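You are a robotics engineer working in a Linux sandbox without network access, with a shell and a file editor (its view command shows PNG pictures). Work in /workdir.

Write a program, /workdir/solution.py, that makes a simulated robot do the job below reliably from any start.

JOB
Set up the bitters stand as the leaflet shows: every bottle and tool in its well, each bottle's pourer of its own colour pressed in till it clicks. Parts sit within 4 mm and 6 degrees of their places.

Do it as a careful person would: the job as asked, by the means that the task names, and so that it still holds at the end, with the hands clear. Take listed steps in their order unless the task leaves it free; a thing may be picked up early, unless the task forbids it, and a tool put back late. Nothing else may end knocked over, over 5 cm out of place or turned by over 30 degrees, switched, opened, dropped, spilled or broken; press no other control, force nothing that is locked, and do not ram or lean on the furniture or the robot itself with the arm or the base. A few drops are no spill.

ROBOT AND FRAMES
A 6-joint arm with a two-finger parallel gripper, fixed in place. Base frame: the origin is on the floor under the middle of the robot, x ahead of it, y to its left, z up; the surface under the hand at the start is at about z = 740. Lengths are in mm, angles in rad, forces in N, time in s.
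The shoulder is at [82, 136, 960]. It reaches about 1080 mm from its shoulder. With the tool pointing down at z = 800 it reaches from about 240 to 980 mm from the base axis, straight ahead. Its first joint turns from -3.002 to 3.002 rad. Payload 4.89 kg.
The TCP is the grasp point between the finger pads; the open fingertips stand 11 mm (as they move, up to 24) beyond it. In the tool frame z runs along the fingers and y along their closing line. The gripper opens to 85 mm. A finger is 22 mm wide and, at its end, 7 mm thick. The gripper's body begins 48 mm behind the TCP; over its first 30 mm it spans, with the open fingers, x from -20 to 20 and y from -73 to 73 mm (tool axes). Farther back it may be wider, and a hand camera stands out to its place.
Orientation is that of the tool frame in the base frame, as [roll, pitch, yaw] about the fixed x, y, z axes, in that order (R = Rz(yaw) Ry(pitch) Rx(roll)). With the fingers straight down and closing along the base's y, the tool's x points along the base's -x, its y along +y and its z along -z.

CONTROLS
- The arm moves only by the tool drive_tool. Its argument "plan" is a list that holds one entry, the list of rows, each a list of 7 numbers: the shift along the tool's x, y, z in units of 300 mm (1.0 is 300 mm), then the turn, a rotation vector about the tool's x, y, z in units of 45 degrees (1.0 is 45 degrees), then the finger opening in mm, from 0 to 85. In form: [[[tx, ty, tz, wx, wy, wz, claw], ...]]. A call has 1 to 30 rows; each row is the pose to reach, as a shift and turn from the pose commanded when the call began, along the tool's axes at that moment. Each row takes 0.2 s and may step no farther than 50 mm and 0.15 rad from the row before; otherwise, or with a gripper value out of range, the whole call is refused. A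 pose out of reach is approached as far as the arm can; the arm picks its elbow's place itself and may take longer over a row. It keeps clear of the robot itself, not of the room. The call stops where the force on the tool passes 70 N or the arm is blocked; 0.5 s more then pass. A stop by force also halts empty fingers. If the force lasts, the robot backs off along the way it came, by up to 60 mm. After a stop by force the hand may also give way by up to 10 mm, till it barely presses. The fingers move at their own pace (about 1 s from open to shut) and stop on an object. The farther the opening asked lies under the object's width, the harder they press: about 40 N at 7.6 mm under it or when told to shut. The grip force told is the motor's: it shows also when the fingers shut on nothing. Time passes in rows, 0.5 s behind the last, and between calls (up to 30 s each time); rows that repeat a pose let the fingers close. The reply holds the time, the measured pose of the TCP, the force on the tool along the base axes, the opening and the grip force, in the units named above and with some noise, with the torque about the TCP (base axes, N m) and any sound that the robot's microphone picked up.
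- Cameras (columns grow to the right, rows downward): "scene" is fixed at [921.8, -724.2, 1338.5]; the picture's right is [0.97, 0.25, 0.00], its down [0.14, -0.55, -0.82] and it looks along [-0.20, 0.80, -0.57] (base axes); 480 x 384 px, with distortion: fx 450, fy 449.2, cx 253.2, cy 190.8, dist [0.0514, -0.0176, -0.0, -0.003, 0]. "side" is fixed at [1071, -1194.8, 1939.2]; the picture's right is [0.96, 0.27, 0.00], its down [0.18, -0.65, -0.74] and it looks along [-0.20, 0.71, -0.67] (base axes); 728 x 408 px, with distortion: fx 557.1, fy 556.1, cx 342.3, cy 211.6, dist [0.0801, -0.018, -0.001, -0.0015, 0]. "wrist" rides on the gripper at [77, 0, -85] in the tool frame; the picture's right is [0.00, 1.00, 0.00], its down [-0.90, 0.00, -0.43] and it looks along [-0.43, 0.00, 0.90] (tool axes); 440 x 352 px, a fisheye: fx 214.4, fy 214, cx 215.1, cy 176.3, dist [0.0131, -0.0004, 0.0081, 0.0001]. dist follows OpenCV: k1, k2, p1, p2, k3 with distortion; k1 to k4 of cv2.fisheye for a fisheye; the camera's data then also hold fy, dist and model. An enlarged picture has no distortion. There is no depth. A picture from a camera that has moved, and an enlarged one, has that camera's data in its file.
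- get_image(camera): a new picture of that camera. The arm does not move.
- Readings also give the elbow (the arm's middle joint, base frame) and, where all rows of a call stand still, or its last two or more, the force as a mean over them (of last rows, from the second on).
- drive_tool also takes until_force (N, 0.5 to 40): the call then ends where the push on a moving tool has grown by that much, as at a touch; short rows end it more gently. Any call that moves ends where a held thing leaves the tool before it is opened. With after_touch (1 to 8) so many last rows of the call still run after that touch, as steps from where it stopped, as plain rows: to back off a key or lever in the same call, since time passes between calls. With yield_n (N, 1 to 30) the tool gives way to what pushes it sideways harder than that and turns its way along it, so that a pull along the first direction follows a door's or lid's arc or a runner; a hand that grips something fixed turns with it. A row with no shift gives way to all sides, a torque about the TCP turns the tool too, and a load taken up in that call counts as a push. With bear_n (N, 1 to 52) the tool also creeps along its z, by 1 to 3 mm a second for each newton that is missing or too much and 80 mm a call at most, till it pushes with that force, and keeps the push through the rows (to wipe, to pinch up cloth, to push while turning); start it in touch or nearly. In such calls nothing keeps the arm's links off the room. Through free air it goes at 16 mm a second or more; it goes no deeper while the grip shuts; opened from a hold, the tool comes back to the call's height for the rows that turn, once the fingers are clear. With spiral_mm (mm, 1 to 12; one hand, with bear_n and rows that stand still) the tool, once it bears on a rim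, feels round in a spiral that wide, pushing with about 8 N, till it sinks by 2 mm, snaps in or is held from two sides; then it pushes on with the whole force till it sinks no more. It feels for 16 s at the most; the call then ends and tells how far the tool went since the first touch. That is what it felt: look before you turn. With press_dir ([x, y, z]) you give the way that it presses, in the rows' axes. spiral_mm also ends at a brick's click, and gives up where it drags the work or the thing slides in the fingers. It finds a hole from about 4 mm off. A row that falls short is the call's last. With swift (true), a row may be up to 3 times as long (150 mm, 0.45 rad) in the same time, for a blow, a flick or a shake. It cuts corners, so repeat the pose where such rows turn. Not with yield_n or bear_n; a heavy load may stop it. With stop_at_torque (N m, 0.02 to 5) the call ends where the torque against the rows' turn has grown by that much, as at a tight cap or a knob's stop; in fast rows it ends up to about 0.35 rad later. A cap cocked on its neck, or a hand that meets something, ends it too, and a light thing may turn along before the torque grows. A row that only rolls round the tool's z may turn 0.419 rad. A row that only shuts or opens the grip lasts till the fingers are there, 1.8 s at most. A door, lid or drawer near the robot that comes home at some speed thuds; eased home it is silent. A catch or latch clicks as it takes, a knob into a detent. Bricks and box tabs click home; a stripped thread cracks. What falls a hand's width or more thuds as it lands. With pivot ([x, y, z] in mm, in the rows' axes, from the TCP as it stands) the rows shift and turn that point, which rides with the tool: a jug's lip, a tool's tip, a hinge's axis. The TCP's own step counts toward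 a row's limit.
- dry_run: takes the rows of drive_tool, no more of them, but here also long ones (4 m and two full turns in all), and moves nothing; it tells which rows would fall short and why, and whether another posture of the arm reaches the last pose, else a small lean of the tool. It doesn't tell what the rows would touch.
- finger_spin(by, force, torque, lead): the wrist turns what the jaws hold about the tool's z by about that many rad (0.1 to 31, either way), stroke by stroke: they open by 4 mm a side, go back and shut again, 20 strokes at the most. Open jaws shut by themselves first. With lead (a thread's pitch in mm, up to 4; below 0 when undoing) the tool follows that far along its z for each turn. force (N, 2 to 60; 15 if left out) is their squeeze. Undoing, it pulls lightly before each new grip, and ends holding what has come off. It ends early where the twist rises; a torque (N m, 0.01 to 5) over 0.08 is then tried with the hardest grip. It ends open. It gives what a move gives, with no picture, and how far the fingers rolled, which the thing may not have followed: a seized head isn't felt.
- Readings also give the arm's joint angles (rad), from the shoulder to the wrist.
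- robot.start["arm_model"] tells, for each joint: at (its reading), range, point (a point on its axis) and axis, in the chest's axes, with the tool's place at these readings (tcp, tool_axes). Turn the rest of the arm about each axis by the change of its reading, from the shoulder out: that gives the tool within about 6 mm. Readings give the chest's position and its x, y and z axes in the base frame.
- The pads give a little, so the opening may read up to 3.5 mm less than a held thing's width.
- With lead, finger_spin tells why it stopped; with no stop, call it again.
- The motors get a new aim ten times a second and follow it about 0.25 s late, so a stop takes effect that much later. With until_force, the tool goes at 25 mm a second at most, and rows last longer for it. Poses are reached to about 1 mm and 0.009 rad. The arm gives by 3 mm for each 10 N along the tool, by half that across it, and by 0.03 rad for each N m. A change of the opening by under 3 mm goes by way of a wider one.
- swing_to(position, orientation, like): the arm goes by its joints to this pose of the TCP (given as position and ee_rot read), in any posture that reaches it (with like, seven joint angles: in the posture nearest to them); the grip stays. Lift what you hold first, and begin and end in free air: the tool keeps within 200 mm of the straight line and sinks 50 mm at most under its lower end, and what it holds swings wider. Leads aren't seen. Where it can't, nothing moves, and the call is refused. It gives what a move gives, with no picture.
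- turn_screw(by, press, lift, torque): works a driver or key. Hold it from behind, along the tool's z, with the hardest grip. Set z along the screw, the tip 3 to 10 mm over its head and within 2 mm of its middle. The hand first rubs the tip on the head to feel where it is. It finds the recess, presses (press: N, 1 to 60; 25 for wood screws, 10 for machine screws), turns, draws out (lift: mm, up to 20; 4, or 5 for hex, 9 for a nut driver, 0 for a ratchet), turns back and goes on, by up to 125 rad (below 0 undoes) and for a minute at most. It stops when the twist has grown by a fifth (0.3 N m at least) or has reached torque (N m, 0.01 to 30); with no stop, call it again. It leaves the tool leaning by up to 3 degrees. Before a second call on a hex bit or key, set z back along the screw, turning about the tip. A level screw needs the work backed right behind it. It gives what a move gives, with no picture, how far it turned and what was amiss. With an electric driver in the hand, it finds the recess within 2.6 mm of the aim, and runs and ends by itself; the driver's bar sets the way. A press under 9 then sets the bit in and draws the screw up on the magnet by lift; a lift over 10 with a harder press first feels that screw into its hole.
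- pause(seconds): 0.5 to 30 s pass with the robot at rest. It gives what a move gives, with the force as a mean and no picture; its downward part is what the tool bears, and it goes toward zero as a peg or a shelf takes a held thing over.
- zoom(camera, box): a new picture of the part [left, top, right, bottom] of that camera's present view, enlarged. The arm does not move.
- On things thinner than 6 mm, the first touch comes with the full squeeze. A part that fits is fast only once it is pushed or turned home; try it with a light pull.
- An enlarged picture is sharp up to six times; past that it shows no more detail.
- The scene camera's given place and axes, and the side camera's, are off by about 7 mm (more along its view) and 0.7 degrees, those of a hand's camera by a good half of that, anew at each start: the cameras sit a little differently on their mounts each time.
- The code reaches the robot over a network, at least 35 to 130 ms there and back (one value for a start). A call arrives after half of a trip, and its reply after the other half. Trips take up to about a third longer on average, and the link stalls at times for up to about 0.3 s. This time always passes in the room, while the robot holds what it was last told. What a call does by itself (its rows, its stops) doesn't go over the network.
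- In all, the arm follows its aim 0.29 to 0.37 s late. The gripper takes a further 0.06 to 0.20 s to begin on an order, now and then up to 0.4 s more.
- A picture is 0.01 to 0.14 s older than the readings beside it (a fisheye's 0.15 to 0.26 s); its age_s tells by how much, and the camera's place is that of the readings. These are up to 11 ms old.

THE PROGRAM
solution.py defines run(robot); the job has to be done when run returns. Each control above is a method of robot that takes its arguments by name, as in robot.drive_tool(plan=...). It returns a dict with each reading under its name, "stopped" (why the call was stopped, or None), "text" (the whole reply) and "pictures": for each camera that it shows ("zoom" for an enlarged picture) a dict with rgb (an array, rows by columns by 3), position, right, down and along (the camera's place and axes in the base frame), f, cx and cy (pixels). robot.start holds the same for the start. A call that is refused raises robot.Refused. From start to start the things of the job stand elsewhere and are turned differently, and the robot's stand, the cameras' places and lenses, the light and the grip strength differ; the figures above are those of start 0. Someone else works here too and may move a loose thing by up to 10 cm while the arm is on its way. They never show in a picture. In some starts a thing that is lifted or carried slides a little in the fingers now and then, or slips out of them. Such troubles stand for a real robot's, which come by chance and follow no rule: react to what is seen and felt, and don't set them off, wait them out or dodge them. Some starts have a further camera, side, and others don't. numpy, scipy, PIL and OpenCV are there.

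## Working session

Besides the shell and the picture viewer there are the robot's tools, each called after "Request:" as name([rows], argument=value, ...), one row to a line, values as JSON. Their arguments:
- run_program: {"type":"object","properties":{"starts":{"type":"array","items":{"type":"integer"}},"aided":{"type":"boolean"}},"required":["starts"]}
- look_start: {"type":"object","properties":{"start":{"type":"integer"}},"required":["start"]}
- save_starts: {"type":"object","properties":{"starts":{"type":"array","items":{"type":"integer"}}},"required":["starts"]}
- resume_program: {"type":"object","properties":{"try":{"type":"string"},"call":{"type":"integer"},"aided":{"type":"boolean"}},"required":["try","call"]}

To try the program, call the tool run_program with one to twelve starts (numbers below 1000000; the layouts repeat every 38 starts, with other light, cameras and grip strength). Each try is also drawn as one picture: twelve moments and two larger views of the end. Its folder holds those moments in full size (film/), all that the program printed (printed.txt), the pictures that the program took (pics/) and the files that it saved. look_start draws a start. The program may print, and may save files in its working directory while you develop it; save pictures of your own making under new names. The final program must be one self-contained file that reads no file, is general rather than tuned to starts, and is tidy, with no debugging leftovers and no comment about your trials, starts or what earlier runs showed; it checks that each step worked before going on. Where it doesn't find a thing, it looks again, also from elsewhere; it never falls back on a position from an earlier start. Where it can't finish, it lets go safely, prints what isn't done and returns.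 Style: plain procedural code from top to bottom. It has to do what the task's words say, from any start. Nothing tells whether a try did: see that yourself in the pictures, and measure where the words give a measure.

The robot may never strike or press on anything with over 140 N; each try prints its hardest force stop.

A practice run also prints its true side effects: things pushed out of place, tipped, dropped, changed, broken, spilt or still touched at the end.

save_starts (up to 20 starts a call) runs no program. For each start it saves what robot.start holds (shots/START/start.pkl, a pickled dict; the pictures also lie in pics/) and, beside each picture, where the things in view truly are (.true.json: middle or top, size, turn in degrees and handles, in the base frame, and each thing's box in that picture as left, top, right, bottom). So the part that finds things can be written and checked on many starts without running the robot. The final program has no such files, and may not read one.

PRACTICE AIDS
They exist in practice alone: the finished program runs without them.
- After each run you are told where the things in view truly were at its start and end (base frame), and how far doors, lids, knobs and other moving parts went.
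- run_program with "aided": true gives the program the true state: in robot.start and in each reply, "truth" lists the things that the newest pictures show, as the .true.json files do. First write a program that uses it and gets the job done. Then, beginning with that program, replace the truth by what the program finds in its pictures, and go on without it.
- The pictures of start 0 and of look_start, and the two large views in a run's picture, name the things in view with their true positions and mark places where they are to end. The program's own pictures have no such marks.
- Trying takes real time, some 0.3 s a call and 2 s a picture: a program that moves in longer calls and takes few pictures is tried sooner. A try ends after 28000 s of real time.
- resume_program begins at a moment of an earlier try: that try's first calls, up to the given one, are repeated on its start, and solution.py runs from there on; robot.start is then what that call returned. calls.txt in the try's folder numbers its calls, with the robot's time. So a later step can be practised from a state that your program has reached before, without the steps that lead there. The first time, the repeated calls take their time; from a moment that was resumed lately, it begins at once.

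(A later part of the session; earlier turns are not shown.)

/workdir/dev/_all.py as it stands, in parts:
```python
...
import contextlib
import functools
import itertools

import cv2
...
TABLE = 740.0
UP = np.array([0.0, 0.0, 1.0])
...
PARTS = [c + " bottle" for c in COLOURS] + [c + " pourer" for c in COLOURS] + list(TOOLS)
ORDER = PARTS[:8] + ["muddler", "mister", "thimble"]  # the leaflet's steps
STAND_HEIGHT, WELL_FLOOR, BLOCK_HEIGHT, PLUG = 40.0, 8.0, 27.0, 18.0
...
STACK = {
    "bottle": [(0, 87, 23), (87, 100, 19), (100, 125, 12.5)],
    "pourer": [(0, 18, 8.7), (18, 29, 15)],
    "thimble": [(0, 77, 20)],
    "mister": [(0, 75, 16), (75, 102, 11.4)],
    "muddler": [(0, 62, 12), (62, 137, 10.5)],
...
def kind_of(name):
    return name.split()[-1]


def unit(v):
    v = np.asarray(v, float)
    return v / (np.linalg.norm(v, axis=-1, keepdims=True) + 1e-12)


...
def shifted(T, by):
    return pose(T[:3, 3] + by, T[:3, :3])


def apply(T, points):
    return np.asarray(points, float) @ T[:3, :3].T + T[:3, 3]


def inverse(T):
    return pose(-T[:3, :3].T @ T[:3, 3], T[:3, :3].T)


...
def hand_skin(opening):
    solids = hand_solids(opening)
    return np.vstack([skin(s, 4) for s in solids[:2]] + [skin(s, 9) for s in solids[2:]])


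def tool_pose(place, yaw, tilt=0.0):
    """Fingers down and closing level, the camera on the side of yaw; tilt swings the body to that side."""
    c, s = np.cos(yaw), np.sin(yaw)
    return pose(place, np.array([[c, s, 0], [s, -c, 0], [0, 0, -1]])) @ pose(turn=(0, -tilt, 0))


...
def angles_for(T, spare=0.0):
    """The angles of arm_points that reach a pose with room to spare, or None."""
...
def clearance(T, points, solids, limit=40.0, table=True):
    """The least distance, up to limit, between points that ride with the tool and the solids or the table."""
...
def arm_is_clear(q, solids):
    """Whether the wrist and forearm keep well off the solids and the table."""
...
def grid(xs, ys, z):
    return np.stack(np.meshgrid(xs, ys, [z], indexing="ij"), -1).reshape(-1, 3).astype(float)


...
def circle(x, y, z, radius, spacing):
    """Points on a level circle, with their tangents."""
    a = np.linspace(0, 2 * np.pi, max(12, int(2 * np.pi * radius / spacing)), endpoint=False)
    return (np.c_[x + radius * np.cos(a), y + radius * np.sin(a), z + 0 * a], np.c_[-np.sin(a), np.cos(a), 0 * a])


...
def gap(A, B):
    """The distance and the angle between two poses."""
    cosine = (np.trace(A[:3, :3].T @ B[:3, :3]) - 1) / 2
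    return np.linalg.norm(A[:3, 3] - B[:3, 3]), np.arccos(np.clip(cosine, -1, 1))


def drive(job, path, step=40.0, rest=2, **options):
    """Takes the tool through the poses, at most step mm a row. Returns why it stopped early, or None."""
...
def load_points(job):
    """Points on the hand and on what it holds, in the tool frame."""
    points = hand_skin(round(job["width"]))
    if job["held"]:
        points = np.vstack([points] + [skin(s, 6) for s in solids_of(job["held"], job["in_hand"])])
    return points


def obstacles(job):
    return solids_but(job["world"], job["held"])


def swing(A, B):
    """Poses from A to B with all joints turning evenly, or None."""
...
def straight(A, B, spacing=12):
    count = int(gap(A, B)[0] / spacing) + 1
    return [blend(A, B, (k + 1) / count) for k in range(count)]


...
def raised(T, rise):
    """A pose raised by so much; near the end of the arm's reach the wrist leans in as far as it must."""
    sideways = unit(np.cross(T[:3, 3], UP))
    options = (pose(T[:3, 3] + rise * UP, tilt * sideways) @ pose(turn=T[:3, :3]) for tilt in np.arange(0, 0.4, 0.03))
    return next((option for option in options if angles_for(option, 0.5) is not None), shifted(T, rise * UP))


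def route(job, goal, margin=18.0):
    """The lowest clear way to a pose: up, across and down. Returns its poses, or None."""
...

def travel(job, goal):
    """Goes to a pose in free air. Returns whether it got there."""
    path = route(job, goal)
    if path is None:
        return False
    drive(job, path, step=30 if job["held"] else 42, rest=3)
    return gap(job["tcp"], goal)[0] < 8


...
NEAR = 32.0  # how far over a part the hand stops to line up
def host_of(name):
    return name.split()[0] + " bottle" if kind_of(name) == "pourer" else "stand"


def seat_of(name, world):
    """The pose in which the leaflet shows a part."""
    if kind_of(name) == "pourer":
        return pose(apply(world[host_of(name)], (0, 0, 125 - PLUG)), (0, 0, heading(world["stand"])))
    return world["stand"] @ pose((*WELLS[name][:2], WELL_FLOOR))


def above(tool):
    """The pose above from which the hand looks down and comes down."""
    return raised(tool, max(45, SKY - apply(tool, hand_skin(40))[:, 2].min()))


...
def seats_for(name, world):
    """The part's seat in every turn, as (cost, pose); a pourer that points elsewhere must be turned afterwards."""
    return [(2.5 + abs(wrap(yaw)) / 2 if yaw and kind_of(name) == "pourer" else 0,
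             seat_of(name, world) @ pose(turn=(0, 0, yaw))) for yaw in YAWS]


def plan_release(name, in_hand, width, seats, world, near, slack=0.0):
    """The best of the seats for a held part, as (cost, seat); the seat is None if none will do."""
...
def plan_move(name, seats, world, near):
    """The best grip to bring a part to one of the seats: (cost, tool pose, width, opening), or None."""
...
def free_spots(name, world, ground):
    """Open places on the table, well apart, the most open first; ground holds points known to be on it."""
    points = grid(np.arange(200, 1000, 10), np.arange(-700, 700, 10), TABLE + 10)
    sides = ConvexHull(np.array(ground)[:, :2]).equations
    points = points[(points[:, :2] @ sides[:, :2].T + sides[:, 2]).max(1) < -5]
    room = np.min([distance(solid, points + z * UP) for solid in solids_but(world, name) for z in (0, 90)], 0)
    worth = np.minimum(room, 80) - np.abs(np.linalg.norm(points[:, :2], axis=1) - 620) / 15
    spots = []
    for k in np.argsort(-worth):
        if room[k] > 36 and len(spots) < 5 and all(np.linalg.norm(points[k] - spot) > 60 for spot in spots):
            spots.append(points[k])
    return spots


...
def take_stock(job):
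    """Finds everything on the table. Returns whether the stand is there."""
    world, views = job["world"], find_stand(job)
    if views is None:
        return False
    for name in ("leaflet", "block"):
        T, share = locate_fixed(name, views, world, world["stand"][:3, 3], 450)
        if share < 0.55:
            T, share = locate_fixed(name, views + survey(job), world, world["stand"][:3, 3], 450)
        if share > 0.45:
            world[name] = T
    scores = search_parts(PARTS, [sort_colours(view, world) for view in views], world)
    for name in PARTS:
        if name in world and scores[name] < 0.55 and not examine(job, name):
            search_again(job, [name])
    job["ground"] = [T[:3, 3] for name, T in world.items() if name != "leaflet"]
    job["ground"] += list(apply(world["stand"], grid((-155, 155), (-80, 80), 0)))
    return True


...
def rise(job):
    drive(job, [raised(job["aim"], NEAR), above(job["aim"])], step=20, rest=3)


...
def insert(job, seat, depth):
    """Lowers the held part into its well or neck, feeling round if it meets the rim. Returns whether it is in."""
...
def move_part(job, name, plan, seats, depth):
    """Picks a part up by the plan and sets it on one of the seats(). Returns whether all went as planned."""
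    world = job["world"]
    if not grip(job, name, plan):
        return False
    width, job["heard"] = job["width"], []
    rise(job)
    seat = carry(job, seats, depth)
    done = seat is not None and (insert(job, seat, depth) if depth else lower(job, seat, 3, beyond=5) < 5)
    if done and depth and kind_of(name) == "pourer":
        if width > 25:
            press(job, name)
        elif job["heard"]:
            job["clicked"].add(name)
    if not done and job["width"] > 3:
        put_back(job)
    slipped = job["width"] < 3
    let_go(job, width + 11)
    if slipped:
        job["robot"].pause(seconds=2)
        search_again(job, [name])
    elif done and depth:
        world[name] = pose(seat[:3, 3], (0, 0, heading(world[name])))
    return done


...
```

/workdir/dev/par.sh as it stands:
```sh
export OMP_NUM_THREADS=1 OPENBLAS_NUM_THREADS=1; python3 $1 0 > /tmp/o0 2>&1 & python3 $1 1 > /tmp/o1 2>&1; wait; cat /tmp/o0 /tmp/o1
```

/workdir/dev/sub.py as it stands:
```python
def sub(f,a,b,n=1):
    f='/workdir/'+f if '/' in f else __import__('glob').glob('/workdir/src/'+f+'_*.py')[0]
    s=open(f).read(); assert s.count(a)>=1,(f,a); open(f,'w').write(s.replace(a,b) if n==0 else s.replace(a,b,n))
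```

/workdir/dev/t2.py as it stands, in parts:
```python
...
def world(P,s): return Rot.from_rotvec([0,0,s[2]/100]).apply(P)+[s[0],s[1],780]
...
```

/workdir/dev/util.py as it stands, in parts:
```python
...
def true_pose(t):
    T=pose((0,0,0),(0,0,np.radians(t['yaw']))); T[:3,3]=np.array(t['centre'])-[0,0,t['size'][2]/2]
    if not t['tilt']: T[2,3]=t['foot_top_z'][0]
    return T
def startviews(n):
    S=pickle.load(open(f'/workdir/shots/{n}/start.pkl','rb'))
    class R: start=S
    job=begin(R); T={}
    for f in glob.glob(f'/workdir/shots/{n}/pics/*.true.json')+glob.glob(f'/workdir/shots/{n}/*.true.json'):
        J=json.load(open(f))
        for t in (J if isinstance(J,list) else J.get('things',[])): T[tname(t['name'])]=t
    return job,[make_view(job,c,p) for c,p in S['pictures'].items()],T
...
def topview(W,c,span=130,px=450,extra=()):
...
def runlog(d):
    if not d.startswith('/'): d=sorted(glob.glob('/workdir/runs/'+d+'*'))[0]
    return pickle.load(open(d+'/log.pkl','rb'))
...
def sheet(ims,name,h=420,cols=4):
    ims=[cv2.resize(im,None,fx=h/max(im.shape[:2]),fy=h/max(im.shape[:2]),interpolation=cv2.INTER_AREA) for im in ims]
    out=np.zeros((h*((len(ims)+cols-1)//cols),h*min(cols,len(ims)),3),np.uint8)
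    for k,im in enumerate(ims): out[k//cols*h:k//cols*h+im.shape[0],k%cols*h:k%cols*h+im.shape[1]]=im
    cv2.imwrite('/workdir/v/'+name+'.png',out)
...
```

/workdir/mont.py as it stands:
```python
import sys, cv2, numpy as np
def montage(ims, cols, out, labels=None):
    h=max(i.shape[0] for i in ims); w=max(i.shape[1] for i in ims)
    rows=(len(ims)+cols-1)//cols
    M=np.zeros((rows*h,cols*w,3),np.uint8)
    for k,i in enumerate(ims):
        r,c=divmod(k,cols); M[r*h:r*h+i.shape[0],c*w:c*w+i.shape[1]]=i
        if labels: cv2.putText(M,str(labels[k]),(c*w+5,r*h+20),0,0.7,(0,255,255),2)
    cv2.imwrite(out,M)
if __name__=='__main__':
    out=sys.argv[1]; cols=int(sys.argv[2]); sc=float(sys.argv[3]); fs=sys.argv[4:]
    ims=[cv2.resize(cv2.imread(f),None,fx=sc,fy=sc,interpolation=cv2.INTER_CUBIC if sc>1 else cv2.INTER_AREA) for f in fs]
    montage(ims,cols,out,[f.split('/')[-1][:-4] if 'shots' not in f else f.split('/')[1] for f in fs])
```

```bash
cd /workdir && cat > dev/t22.py <<'EOF'
from util import *
import _all,os
rows=[]
for s in range(int(sys.argv[1]),38,2):
    job,views,T=startviews(s)
    W={n:true_pose(t) for n,t in T.items() if (n in PARTS and not t['tilt']) or n in('stand','block','leaflet')}
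    if 'stand' not in W: continue
    job['world']=W; near=tool_pose((600,0,1000),np.pi); o=[]; t0=time.time()
    for n in ORDER:
        if n in W:
            seats=seats_for(n,W); p=plan_move(n,seats,W,near)
            if p:
                c,tool,w,op=p; ih=inverse(tool)@W[n]; _,seat=plan_release(n,ih,w,seats,W,tool)
                depth=PLUG if 'pourer' in n else 32
                lift=above(tool) if len(sys.argv)<3 and not hasattr(_all,'LIFT') else raised(tool,_all.LIFT)
                job.update(aim=lift,tcp=lift,held=n,in_hand=ih,width=w)
                t1=time.time(); path=route(job,shifted(seat,(depth+22)*UP)@inverse(ih)); t1=time.time()-t1
                if path is None: o.append(f'{n}:NONE')
                else:
                    P=np.array([(x@ih)[:3,3] for x in [lift]+path]); far=np.linalg.norm(np.diff(P[:,:2],axis=0),axis=1); z=(P[1:,2]+P[:-1,2])/2-TABLE
                    o.append(f'{n[:2]}{n.split()[-1][0]} {P[:,2].max()-TABLE:.0f}/{far.sum():.0f}'); rows.append((kind_of(n),P[:,2].max()-TABLE,far.sum(),far[z>100].sum(),t1))
                near=tool
        W[n]=seat_of(n,W) if host_of(n) in W else None
    print(s,*o,sep=' | ')
for k in ('bottle','pourer','muddler','mister','thimble'):
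    r=np.array([x[1:] for x in rows if x[0]==k]); print(k,len(r),'mean top',r[:,0].mean().round(),'share>100',(r[:,0]>100).mean().round(2),'len',r[:,1].mean().round(),'high len',r[:,2].mean().round(),'t',r[:,3].mean().round(1),r[:,3].max().round(1))
EOF
cd dev && time bash par.sh t22.py | grep -v '^[0-9]*[13579] ' | cut -c1-200 | tail -32
```

```text
0 | orb 69/187 | grb 155/515 | pub 72/215 | blb 176/707 | orp 155/329 | grp 160/330 | blp 157/325 | mum 104/241 | mim 188/340 | tht 171/306
2 | orb 74/244 | grb 166/177 | pub 127/499 | blb 163/663 | orp 169/486 | pup 155/236 | blp 161/190 | mum 85/205 | mim 182/283 | tht 107/151
4 | orb 66/182 | grb 76/219 | pub 72/206 | blb 158/660 | orp 166/480 | grp 174/399 | pup 157/367 | mum 64/195 | mim 110/94 | tht 172/283
6 | orb 62/265 | grb 70/193 | pub 72/224 | blb 140/637 | orp 155/320 | grp 155/381 | pup 165/361 | blp 157/281 | mum 125/276 | mim 172/238 | tht 180/378
8 | orb 70/195 | grb 147/397 | pub 122/264 | blb 133/573 | orp 155/273 | grp 165/270 | pup 155/243 | blp 165/242 | mum 104/251 | mim 185/337 | tht 175/278
10 | orb 85/339 | grb 123/473 | pub 70/269 | blb 69/186 | orp 156/208 | grp 163/225 | pup 221/338 | blp 222/377 | mum 211/296 | mim 119/338 | tht 109/132
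12 | orb 64/219 | grb 131/325 | pub 143/283 | blb 167/718 | orp 156/398 | grp 156/288 | pup 166/223 | blp 160/223 | mum 107/212 | mim 110/110 | tht 173/289
14 | orb 63/104 | grb 132/524 | pub 148/288 | blb 165/400 | orp 166/358 | grp 160/389 | pup 156/185 | blp 160/183 | mum 63/185 | mim 111/130 | tht 184/348
16 | orb 62/277 | grb 151/377 | pub 127/517 | blb 157/638 | orp 165/488 | grp 158/257 | pup 155/303 | blp 155/194 | mum 64/176 | mim 112/120 | tht 129/242
18 | orb 69/185 | grb 128/448 | pub 127/430 | blb 117/251 | orp 155/234 | grp 161/349 | pup 156/221 | blp 155/126 | mum 62/140 | mim 193/335 | tht 107/164
20 | orb 67/211 | grb 145/297 | pub 162/248 | blb 137/644 | orp 162/341 | grp 159/204 | pup 155/218 | blp 155/246 | mum 62/171 | mim 110/110 | tht 187/391
22 | orb 163/253 | grb 150/483 | pub 79/238 | blb 167/614 | orp 167/528 | grp 162/378 | pup 156/226 | blp 159/282 | mum 64/234 | mim 110/157 | tht 132/305
24 | orb 127/286 | grb 72/211 | pub 148/433 | blb 162/266 | orp 157/248 | grp 156/302 | pup 159/292 | mum 62/196 | mim 177/359 | tht 108/109
26 | orb 63/211 | grb 122/178 | pub 171/307 | blb 180/369 | orp 155/267 | grp 155/255 | pup 163/363 | blp 155/150 | mum 67/235 | mim 185/284 | tht 135/302
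28 | orb 113/185 | grb 130/455 | pub 165/645 | blb 76/262 | orp 159/411 | grp 163/325 | pup 166/359 | blp 163/241 | mum 127/212 | mim 175/204 | tht 129/234
30 | orb 142/187 | grb 165/191 | pub 128/482 | blb 152/656 | orp 161/209 | grp 161/266 | pup 175/253 | blp 159/178 | mum 62/94 | mim 179/295 | tht 147/174
32 | orb 69/204 | grb 155/214 | pub 173/631 | blb 152/571 | orp 155/305 | grp 155/290 | pup 156/216 | blp 157/214 | mum 62/132 | mim 180/303 | tht 107/122
34 | orb 71/208 | grb 143/366 | pub 149/524 | blb 150/585 | orp 168/481 | grp 169/416 | pup 171/326 | blp 159/201 | mum 103/242 | mim 110/215 | tht 174/284
36 | orb 66/181 | grb 141/376 | pub 148/595 | blb 129/608 | orp 157/376 | grp 164/207 | pup 179/309 | blp 164/202 | mum 68/209 | mim 196/190 | tht 192/437
bottle 76 mean top 121.0 share>100 0.67 len 366.0 high len 295.0 t 0.1 0.4
pourer 72 mean top 162.0 share>100 1.0 len 294.0 high len 294.0 t 0.1 0.1
muddler 19 mean top 88.0 share>100 0.37 len 206.0 high len 91.0 t 0.1 0.5
mister 19 mean top 153.0 share>100 1.0 len 234.0 high len 234.0 t 0.1 0.2
thimble 19 mean top 148.0 share>100 1.0 len 259.0 high len 259.0 t 0.1 0.2
bottle 76 mean top 111.0 share>100 0.55 len 342.0 high len 248.0 t 0.1 0.3
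pourer 68 mean top 162.0 share>100 1.0 len 297.0 high len 297.0 t 0.1 0.1
muddler 19 mean top 89.0 share>100 0.37 len 201.0 high len 84.0 t 0.1 0.5
mister 19 mean top 165.0 share>100 1.0 len 257.0 high len 257.0 t 0.1 0.1
thimble 19 mean top 158.0 share>100 1.0 len 280.0 high len 280.0 t 0.1 0.2
real	1m42.092s
user	3m21.267s
sys	0m0.306s
```

```bash
cd /workdir && python3 - <<'EOF'
import cv2,glob,numpy as np
ims=[cv2.imread(glob.glob(f'shots/{s}/pics/*scene.png')[0]) for s in (31,32,33,34,35,36)]
ims=[cv2.resize(i,(520,416)) for i in ims]
cv2.imwrite('v/a.png',np.vstack([np.hstack(ims[:3]),np.hstack(ims[3:])]))
EOF
```

```text
(no output)
```

View /workdir/v/a.png

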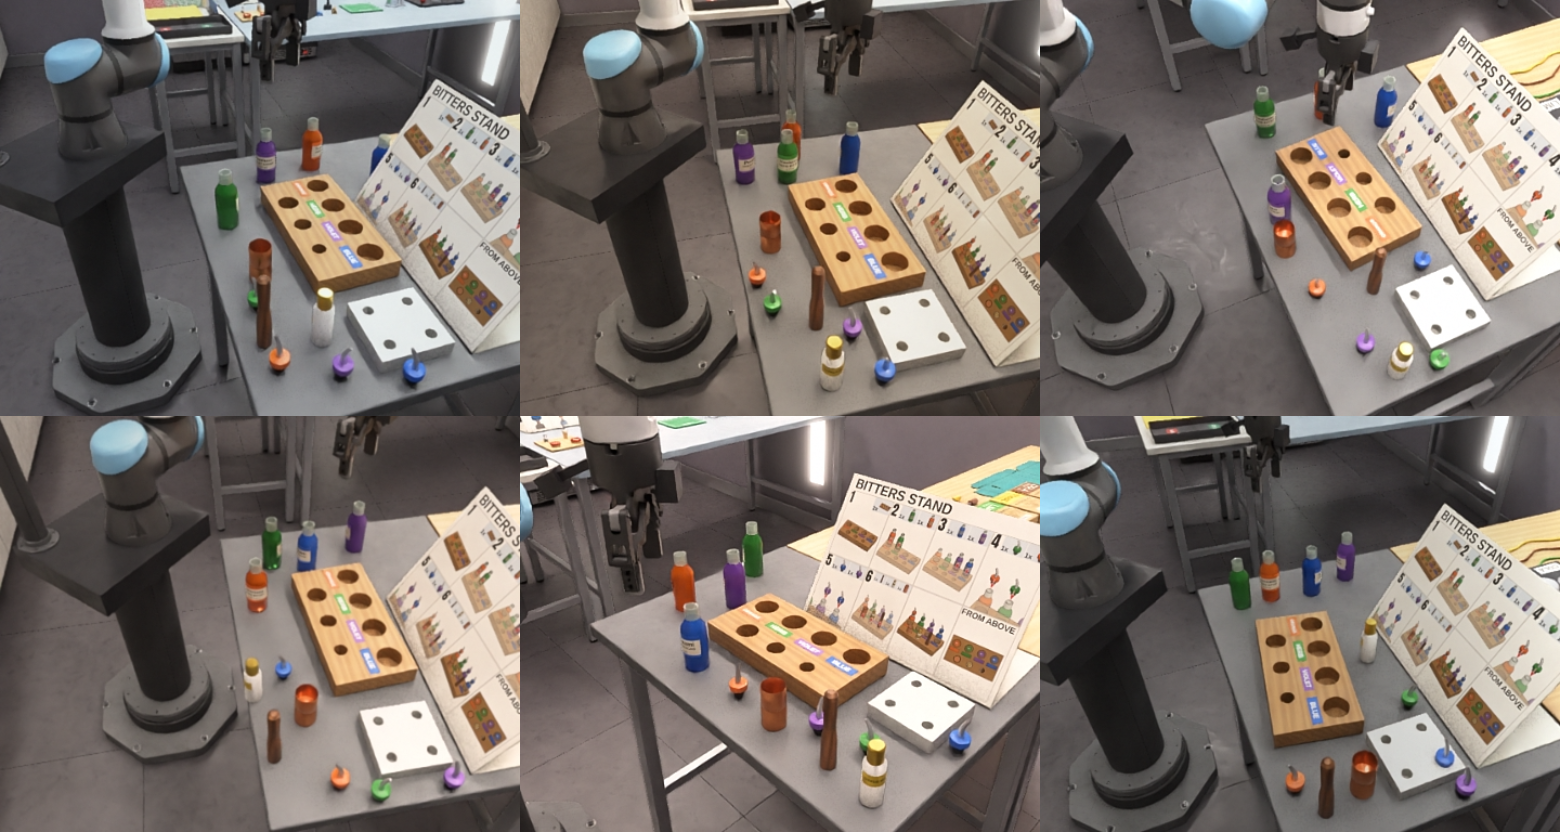

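```bash
cd /workdir && cp -r src dev/src_before_low && python3 - <<'EOF'
import sys; sys.path.insert(0,'dev')
from sub import sub
sub('a','import functools\n','import functools\nimport heapq\n')
sub('e','''def travel(job, goal):
    """Goes to a pose in free air. Returns whether it got there."""
    path = route(job, goal)
''','''def inside(ground, places):
    """How far places lie within the outline of the points known to be on the table."""
    sides = ConvexHull(np.array(ground)[:, :2]).equations
    return -(places[..., :2] @ sides[:, :2].T + sides[:, 2]).max(-1)


def low_route(job, goal, cell=20.0):
    """The way to carry a part that keeps it low and well over the table: round other things rather than over them.
    It is the cheapest path through nodes of (steps along, steps aside, steps up). Returns its poses, or None."""
    start, points, solids = job["aim"], load_points(job), obstacles(job)
    direct, aside = swing(start, goal), unit(np.cross(UP, (goal - start)[:3, 3]))
    if direct is None:
        return None
    direct = [shifted(T, (goal - T)[2, 3] * UP) for T in [start] + direct]
    first, last = (0, 0, int(np.ceil((start - goal)[2, 3] / cell - 0.1))), (len(direct) - 1, 0, 0)

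    @functools.cache
    def at(node):
        """The tool's pose at a node, the room round it, and the harm that a fall from there would do."""
        T = shifted(direct[node[0]], cell * (node[1] * aside + node[2] * UP))
        part = apply(T, points[len(hand_skin(round(job["width"]))):])
        harm = (1 + ((part[:, 2].min() - TABLE) / 45) ** 2) * (1 + max(0, 40 - inside(job["ground"], part.mean(0))) / 25)
        return T, -np.inf if angles_for(T) is None else clearance(T, points, solids, 30), harm
    queue, came_from, least_room = [(0.0, first, first)], {}, min(6, at(first)[1], at(last)[1]) - 1
    while queue and last not in came_from and len(came_from) < 4000:
        cost, node, before = heapq.heappop(queue)
        if node in came_from:
            continue
        came_from[node], (T, room, harm) = before, at(node)
        for step in itertools.product((0, 1), (0, -1, 1), (0, -1, 1)):
            then = tuple(a + b for a, b in zip(node, step))
            if then in came_from or then[0] > last[0] or abs(then[1]) > 9 or not min(first[2], 0) <= then[2] < 14:
                continue
            next_T, next_room, next_harm = at(then)
            far, at_end = np.dot(gap(T, next_T), (1, 40)), then[:2] in (first[:2], last[:2])
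            if (next_room > least_room if at_end and then[:2] == node[:2] else
                    next_room > (8 if at_end else 15) and room > 8 and room + next_room > far + 14):
                heapq.heappush(queue, (cost + far * (harm + next_harm), then, node))
    nodes = [last]
    while nodes[-1] != first and last in came_from:
        nodes.append(came_from[nodes[-1]])
    path = [at(node)[0] for node in nodes[::-1]]
    return path if last in came_from and all(arm_is_clear(angles_for(T), solids) for T in path) else None


def travel(job, goal):
    """Goes to a pose in free air. Returns whether it got there."""
    path = job["held"] and low_route(job, goal) or route(job, goal)
''')
sub('f','''    sides = ConvexHull(np.array(ground)[:, :2]).equations
    points = points[(points[:, :2] @ sides[:, :2].T + sides[:, 2]).max(1) < -5]
''','''    points = points[inside(ground, points) > 5]
''')
sub('dev/t22.py',"lift=above(tool) if len(sys.argv)<3 and not hasattr(_all,'LIFT') else raised(tool,_all.LIFT)","lift=raised(tool,NEAR)")
sub('dev/t22.py',"path=route(job","path=low_route(job")
sub('dev/t22.py',"job['world']=W;","job['world']=W; job['ground']=[T[:3,3] for n,T in W.items() if n!='leaflet']+list(apply(W['stand'],grid((-155,155),(-80,80),0))); ims=[];")
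sub('dev/t22.py',"                    o.append(f'{n[:2]}","""                    if s in(0,2,3,7):
                        im=topview(W,W['stand'][:3,3],400,400); R=inverse(W['stand']); q=apply(R,P)
                        for x,y,zz in q: cv2.circle(im,(int(200+x/2),int(200-y/2)),2,(0,int(max(0,255-zz*1.7)),int(min(255,zz*1.7))),-1)
                        ims.append(im); sheet(ims,f'low{s}',400,4)
                    dense=[x for a,b in zip(path,path[1:]) for x in straight(a,b,4)]; pts,sol=load_points(job),obstacles(job)
                    least=min(clearance(x,pts,sol) for x in dense); o.append(f'c{least:.0f}')
                    o.append(f'{n[:2]}""")
EOF
cd dev && time bash par.sh t22.py | grep -v '^[0-9]*[13579] ' | sed 's/ | / /g' | cut -c1-220 | tail -32
```

```text
Still running in the background as job /tmp/bash_jobs.1000/5909d1692935 (pid 5878).
```

```bash
cd /workdir; ps aux | grep t22 | head; cat /tmp/o0 /tmp/o1; ls -la v/low*
```

```text
agent     5882  0.0  0.1   5260  4124 ?        S    00:06   0:00 bash par.sh t22.py
agent     6092  0.0  0.0   4320  2692 ?        S    00:25   0:00 grep t22
-rw-r--r-- 1 agent agent 63190 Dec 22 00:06 v/low0.png
-rw-r--r-- 1 agent agent 63030 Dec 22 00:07 v/low2.png
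-rw-r--r-- 1 agent agent 62623 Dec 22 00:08 v/low3.png
-rw-r--r-- 1 agent agent 69820 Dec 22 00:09 v/low7.png
```

View /workdir/v/low0.png

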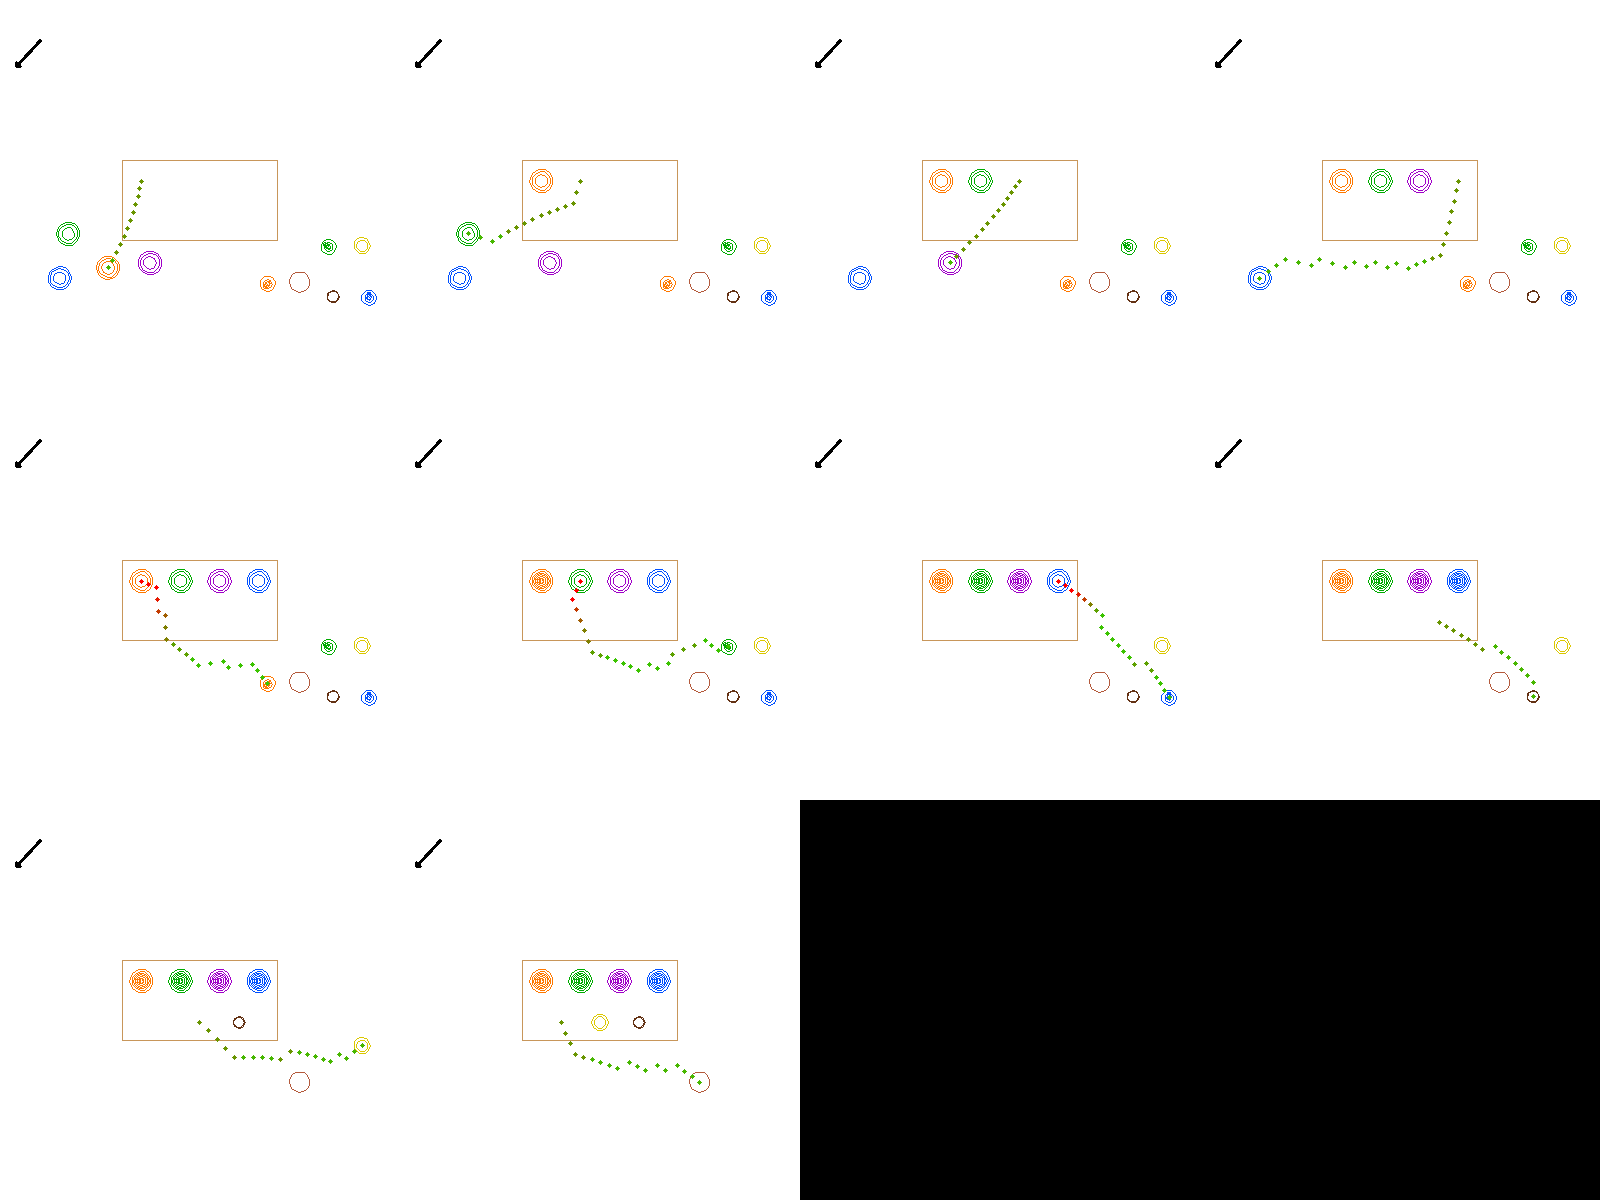

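```bash
sleep 100; cat /tmp/o0 /tmp/o1 | sed 's/ | / /g' | cut -c1-220 | grep -v '^[0-9]*[13579] '
```

```text
(no output)
```

```bash
sleep 120; ps aux | grep t22 | wc -l; cat /tmp/o0 /tmp/o1 | sed 's/ | / /g' | cut -c1-220 | grep -v '^[0-9]*[13579] '
```

```text
1
0 c18 orb 62/187 c17 grb 62/277 c18 pub 62/215 c17 blb 62/551 c15 orp 155/391 c16 grp 155/466 c17 blp 155/342 c16 mum 62/262 c19 mim 62/379 c19 tht 62/347
2 c22 orb 62/244 c19 grb 62/222 c16 pub 62/437 c21 blb 62/471 c14 orp 155/563 c17 pup 155/254 c19 blp 155/241 c16 mum 62/205 c18 mim 82/325 c17 tht 62/151
4 c22 orb 62/182 c20 grb 62/219 c22 pub 62/206 c21 blb 62/489 c18 orp 155/524 c15 grp 155/539 c17 pup 155/463 c18 mum 62/195 c20 mim 62/94 c15 tht 62/324
6 c22 orb 62/265 c22 grb 62/193 c22 pub 62/224 c20 blb 62/463 c15 orp 155/468 c15 grp 155/564 c16 pup 155/411 c17 blp 155/330 c20 mum 62/334 c19 mim 62/282 c21 tht 62/430
8 c22 orb 62/196 c16 grb 62/297 c19 pub 62/300 c16 blb 62/423 c18 orp 155/305 c15 grp 155/354 c17 pup 155/260 c18 blp 155/273 c17 mum 62/298 c17 mim 62/396 c16 tht 62/343
10 c20 orb 62/358 c22 grb 62/411 c19 pub 62/269 c20 blb 62/186 c15 orp 155/209 c17 grp 155/242 c15 pup 155/523 c16 blp 155/704 c20 mum 102/344 c18 mim 62/450 c17 tht 62/153
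12 c22 orb 62/219 c18 grb 62/242 c17 pub 62/302 c19 blb 62/535 c17 orp 155/425 c15 grp 155/366 c15 pup 155/287 c16 blp 155/247 c19 mum 62/232 c19 mim 62/127 c16 tht 62/364
14 c21 orb 62/104 c16 grb 62/365 c20 pub 62/307 c17 blb 62/570 c17 orp 155/404 c15 grp 155/431 c17 pup 155/187 c15 blp 155/200 c22 mum 62/185 c22 mim 62/130 c18 tht 62/399
16 c21 orb 62/277 c16 grb 62/332 c16 pub 62/445 c18 blb 62/435 c16 orp 155/597 c20 grp 155/305 c17 pup 155/352 c17 blp 155/214 c22 mum 62/176 c22 mim 62/121 c19 tht 62/273
18 c22 orb 62/185 c16 grb 102/363 c16 pub 62/212 c17 blb 62/251 c15 orp 155/274 c15 grp 155/451 c16 pup 155/223 c15 blp 155/157 c21 mum 62/140 c18 mim 62/431 c22 tht 62/164
20 c22 orb 62/211 c22 grb 62/315 c22 pub 62/284 c17 blb 62/480 c15 orp 155/387 c15 grp 155/222 c15 pup 155/317 c16 blp 155/247 c17 mum 62/172 c22 mim 62/127 c17 tht 62/472
22 c16 orb 62/306 c17 grb 62/322 c22 pub 62/238 c17 blb 62/409 c15 orp 155/606 c18 grp 155/454 c17 pup 155/243 c19 blp 155/309 c16 mum 62/234 c18 mim 62/173 c16 tht 62/366
24 c17 orb 62/223 c22 grb 62/211 c17 pub 62/349 c18 blb 62/314 c16 orp 155/249 c17 grp 155/427 c15 pup 155/332 c20 mum 62/196 c22 mim 62/413 c22 tht 62/109
26 c22 orb 62/211 c20 grb 62/199 c19 pub 62/327 c16 blb 62/465 c18 orp 155/467 c16 grp 155/272 purple pourer:NONE c15 blp 155/151 c18 mum 62/235 c17 mim 62/366 c16 tht 62/365
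28 c21 orb 62/204 c15 grb 62/255 c19 pub 62/458 c22 blb 62/263 c15 orp 155/494 c16 grp 155/386 c19 pup 155/398 c17 blp 155/284 c19 mum 62/252 c17 mim 62/249 c18 tht 62/263
30 c20 orb 62/201 c20 grb 82/223 c21 pub 62/390 c20 blb 62/499 c16 orp 155/212 c17 grp 155/334 c15 pup 155/433 c20 blp 155/196 c21 mum 62/94 c20 mim 102/336 c18 tht 62/189
32 c20 orb 62/204 c20 grb 62/249 c17 pub 62/371 c17 blb 62/480 c18 orp 155/342 c15 grp 155/350 c13 pup 155/273 c14 blp 155/268 c22 mum 62/132 c16 mim 62/357 c19 tht 62/122
34 c17 orb 62/209 c21 grb 62/284 c17 pub 142/409 c18 blb 62/386 c15 orp 155/602 c15 grp 155/457 c19 pup 155/408 c16 blp 155/203 c16 mum 62/304 c22 mim 62/229 c22 tht 62/333
36 c17 orb 62/181 c18 grb 62/299 c16 pub 62/557 c22 blb 62/515 c16 orp 155/429 c18 grp 155/207 c16 pup 155/388 c17 blp 155/219 c22 mum 62/209 c17 mim 102/472 c17 tht 62/464
bottle 76 mean top 64.0 share>100 0.03 len 315.0 high len 2.0 t 4.0 10.7
pourer 71 mean top 155.0 share>100 1.0 len 354.0 high len 81.0 t 10.2 19.6
muddler 19 mean top 64.0 share>100 0.05 len 221.0 high len 2.0 t 2.8 5.9
mister 19 mean top 67.0 share>100 0.11 len 287.0 high len 3.0 t 3.8 8.0
thimble 19 mean top 62.0 share>100 0.0 len 296.0 high len 0.0 t 4.0 15.3
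bottle 76 mean top 63.0 share>100 0.01 len 299.0 high len 3.0 t 3.9 9.9
pourer 68 mean top 155.0 share>100 1.0 len 362.0 high len 84.0 t 10.2 24.5
muddler 19 mean top 62.0 share>100 0.0 len 214.0 high len 0.0 t 3.0 7.9
mister 19 mean top 69.0 share>100 0.16 len 313.0 high len 6.0 t 4.7 9.6
thimble 19 mean top 63.0 share>100 0.0 len 332.0 high len 0.0 t 4.5 8.9
```

```bash
cd /workdir && python3 - <<'EOF'
import sys,re; sys.path.insert(0,'dev')
from sub import sub
s=open('src/e_motion.py').read()
a=s.index('def inside(ground'); b=s.index('def travel(job')
s=s[:a]+'''def inside(ground, places):
    """How far places lie within the ground: the outline, as line equations, of what is known to be table."""
    return -(places[..., :2] @ ground[:, :2].T + ground[:, 2]).max(-1)


def low_route(job, goal, cell=20.0):
    """The way to carry a part that keeps it low and well over the table: round other things rather than over them.
    It is the cheapest path through nodes of (steps along, steps aside, steps up). Returns its poses, or None."""
    start, points, solids = job["aim"], load_points(job), obstacles(job)
    direct, aside = swing(start, goal), unit(np.cross(UP, (goal - start)[:3, 3]))
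    if direct is None:
        return None
    direct = [shifted(T, (goal - T)[2, 3] * UP) for T in [start] + direct]
    first, last = (0, 0, int(np.ceil((start - goal)[2, 3] / cell - 0.1))), (len(direct) - 1, 0, 0)

    @functools.cache
    def at(node):
        """The tool's pose at a node, the room round it, and the risk of being there."""
        T = shifted(direct[node[0]], cell * (node[1] * aside + node[2] * UP))
        room = -1e3 if angles_for(T) is None else clearance(T, points, solids, 30)
        ends = apply(T @ job["in_hand"], [(0, 0, 0), STACK[kind_of(job["held"])][-1][1] * UP])
        fall, edge = ends[:, 2].min() - TABLE, max(0, 40 - inside(job["ground"], ends.mean(0)))
        return T, room, (1 + (fall / 45) ** 2) * (1 + edge / 25) * (1 + max(0, 22 - room) / 10)
    queue, came_from, least_room = [(0, 0, first, first)], {}, min(6, at(first)[1], at(last)[1]) - 1
    while queue and last not in came_from and len(came_from) < 3000:
        _, cost, node, before = heapq.heappop(queue)
        if node in came_from:
            continue
        came_from[node], (T, room, risk) = before, at(node)
        for step in itertools.product((0, 1), (0, -1, 1), (0, -1, 1)):
            then = tuple(a + b for a, b in zip(node, step))
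            if then in came_from or then[0] > last[0] or abs(then[1]) > 9 or not min(first[2], 0) <= then[2] < 14:
                continue
            next_T, next_room, next_risk = at(then)
            far, at_end = np.dot(gap(T, next_T), (1, 40)), then[:2] in (first[:2], last[:2])
            if (next_room > least_room if at_end and then[:2] == node[:2] else
                    next_room > (8 if at_end else 15) and room > 8 and room + next_room > far + 14):
                total = cost + far * ((risk + next_risk) / 2 if any(step[:2]) else 4)
                ahead = 3 * np.linalg.norm((goal - next_T)[:2, 3]) + 4 * cell * abs(then[2])
                heapq.heappush(queue, (total + ahead, total, then, node))
    if last not in came_from:
        return None
    nodes = [last]
    while nodes[0] != first:
        nodes.insert(0, came_from[nodes[0]])
    path = [at(node)[0] for node in nodes]
    return path if all(arm_is_clear(angles_for(T), solids) for T in path) else None


'''+s[b:]
open('src/e_motion.py','w').write(s)
sub('f','the most open first; ground holds points known to be on it."""','the most open first."""')
sub('g','''    job["ground"] = [T[:3, 3] for name, T in world.items() if name != "leaflet"]
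    job["ground"] += list(apply(world["stand"], grid((-155, 155), (-80, 80), 0)))
''','''    on_table = [T[:3, 3] for name, T in world.items() if name != "leaflet"]
    on_table += list(apply(world["stand"], grid((-155, 155), (-80, 80), 0)))
    job["ground"] = ConvexHull(np.array(on_table)[:, :2]).equations
''')
sub('g','''    width, job["heard"] = job["width"], []
    rise(job)
''','''    width, job["heard"] = job["width"], []
    drive(job, [raised(job["aim"], NEAR)], step=16, rest=3)
''')
open('dev/t22.py','w').write('''from util import *
import _all,os
rows=[]
for d in sorted(glob.glob('/workdir/runs/01[34]_*'))[int(sys.argv[1])::4]:
    L=runlog(d); W=dict([e for e in L if len(e['world'])>=13][0]['world']); s=int(d.split('start')[1])
    job={'world':W}; g=[T[:3,3] for n,T in W.items() if n!='leaflet']+list(apply(W['stand'],grid((-155,155),(-80,80),0))); job['ground']=ConvexHull(np.array(g)[:,:2]).equations
    near=tool_pose((600,0,1000),np.pi); o=[]; ims=[]
    for n in ORDER:
        if n in W:
            seats=seats_for(n,W); p=plan_move(n,seats,W,near)
            if p:
                c,tool,w,op=p; ih=inverse(tool)@W[n]; _,seat=plan_release(n,ih,w,seats,W,tool)
                depth=PLUG if 'pourer' in n else 32
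                lift=raised(tool,NEAR)
                job.update(aim=lift,tcp=lift,held=n,in_hand=ih,width=w)
                t1=time.time(); path=low_route(job,shifted(seat,(depth+22)*UP)@inverse(ih)); t1=time.time()-t1
                if path is None: o.append(f'{n}:NONE')
                else:
                    P=np.array([(x@ih)[:3,3] for x in [lift]+path]); far=np.linalg.norm(np.diff(P[:,:2],axis=0),axis=1); z=(P[1:,2]+P[:-1,2])/2-TABLE
                    im=topview(W,W['stand'][:3,3],400,400); R=inverse(W['stand']); q=apply(R,P)
                    for x,y,zz in q: cv2.circle(im,(int(200+x/2),int(200-y/2)),2,(0,int(max(0,255-zz*1.7)),int(min(255,zz*1.7))),-1)
                    ims.append(im); sheet(ims,f'low{s}',400,4)
                    dense=[x for a,b in zip(path,path[1:]) for x in straight(a,b,4)]; pts,sol=load_points(job),obstacles(job)
                    least=min(clearance(x,pts,sol) for x in dense)
                    o.append(f'{n[:2]}{n.split()[-1][0]} {P[:,2].max()-TABLE:.0f}/{far.sum():.0f}/c{least:.0f}'); rows.append((kind_of(n),P[:,2].max()-TABLE,far.sum(),far[z>100].sum(),t1))
                near=tool
        W[n]=seat_of(n,W)
    print(s,*o,flush=True)
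for k in ('bottle','pourer','muddler','mister','thimble'):
    r=np.array([x[1:] for x in rows if x[0]==k]); print(k,len(r),'mean top',r[:,0].mean().round(),'share>100',(r[:,0]>100).mean().round(2),'len',r[:,1].mean().round(),'high len',r[:,2].mean().round(),'t',r[:,3].mean().round(1),r[:,3].max().round(1))
''')
EOF
cd dev && time bash par.sh t22.py
```

```text
0 orb 62/188/c22 grb 62/278/c18 pub 62/216/c19 blb 62/490/c22 orp 155/422/c19 grp 155/413/c17 pup 155/251/c14 blp 155/356/c17 mum 62/261/c15 mim 62/434/c15 tht 62/365/c18
23 orb 62/114/c17 grb 62/191/c22 pub 62/332/c22 blb 62/403/c21 orange pourer:NONE pup 155/255/c20 blp 155/208/c17 mum 62/153/c22 mim 62/238/c22 tht 62/476/c19
122 orb 62/195/c22 grb 62/298/c22 pub 102/362/c19 blb 62/409/c22 orp 155/332/c19 grp 155/315/c15 pup 155/324/c17 blp 155/259/c19 mum 62/283/c20 mim 62/412/c17 tht 62/317/c17
281 orb 62/206/c22 grb 62/298/c20 pub 62/172/c22 blb 62/484/c19 orp 155/437/c17 grp 155/478/c21 pup 155/499/c22 blp 155/221/c19 mum 62/165/c22 mim 62/477/c17 tht 62/531/c21
399 orb 62/219/c22 grb 62/265/c19 pub 62/222/c22 blb 62/492/c22 orp 155/434/c16 grp 155/459/c17 pup 155/340/c18 blp 155/229/c16 mum 62/318/c20 mim 102/267/c19 tht 62/270/c22
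bottle 20 mean top 64.0 share>100 0.05 len 292.0 high len 1.0 t 1.2 3.5
pourer 18 mean top 155.0 share>100 1.0 len 346.0 high len 69.0 t 9.1 12.4
muddler 5 mean top 62.0 share>100 0.0 len 236.0 high len 0.0 t 0.7 1.0
mister 5 mean top 70.0 share>100 0.2 len 366.0 high len 9.0 t 1.8 2.5
thimble 5 mean top 62.0 share>100 0.0 len 392.0 high len 0.0 t 1.4 2.6
10 orb 62/338/c19 grb 62/437/c22 pub 62/271/c22 blb 62/186/c22 orange pourer:NONE green pourer:NONE pup 155/554/c16 blp 155/676/c15 mum 102/345/c17 mim 62/431/c19 tht 62/152/c22
37 orb 62/307/c22 grb 62/325/c22 pub 62/268/c20 blb 62/381/c18 orp 155/576/c19 grp 155/331/c9 pup 155/422/c17 blp 155/217/c19 mum 62/146/c22 mim 62/108/c22 tht 62/409/c18
163 orb 62/204/c20 grb 62/443/c17 pub 62/362/c20 blb 62/447/c22 orp 155/363/c19 grp 155/467/c22 pup 155/338/c19 blp 155/269/c20 mum 62/228/c21 mim 62/429/c21 tht 62/308/c20
320 orb 62/277/c21 grb 62/336/c18 pub 62/433/c22 blb 62/419/c22 orp 155/558/c21 grp 155/301/c13 pup 155/333/c16 blp 155/249/c16 mum 62/176/c22 mim 62/120/c22 tht 62/273/c22
438 orb 62/223/c22 grb 62/333/c22 pub 62/284/c22 blb 62/488/c22 orp 155/400/c22 grp 155/224/c19 pup 155/250/c18 blp 155/293/c19 mum 62/172/c22 mim 62/109/c22 tht 62/473/c22
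bottle 20 mean top 62.0 share>100 0.0 len 338.0 high len 0.0 t 1.0 2.6
pourer 18 mean top 155.0 share>100 1.0 len 379.0 high len 74.0 t 9.0 13.2
muddler 5 mean top 70.0 share>100 0.2 len 214.0 high len 6.0 t 0.8 1.7
mister 5 mean top 62.0 share>100 0.0 len 240.0 high len 0.0 t 1.4 3.5
thimble 5 mean top 62.0 share>100 0.0 len 323.0 high len 0.0 t 1.4 3.8
real	4m56.398s
user	9m32.822s
sys	0m1.089s
```

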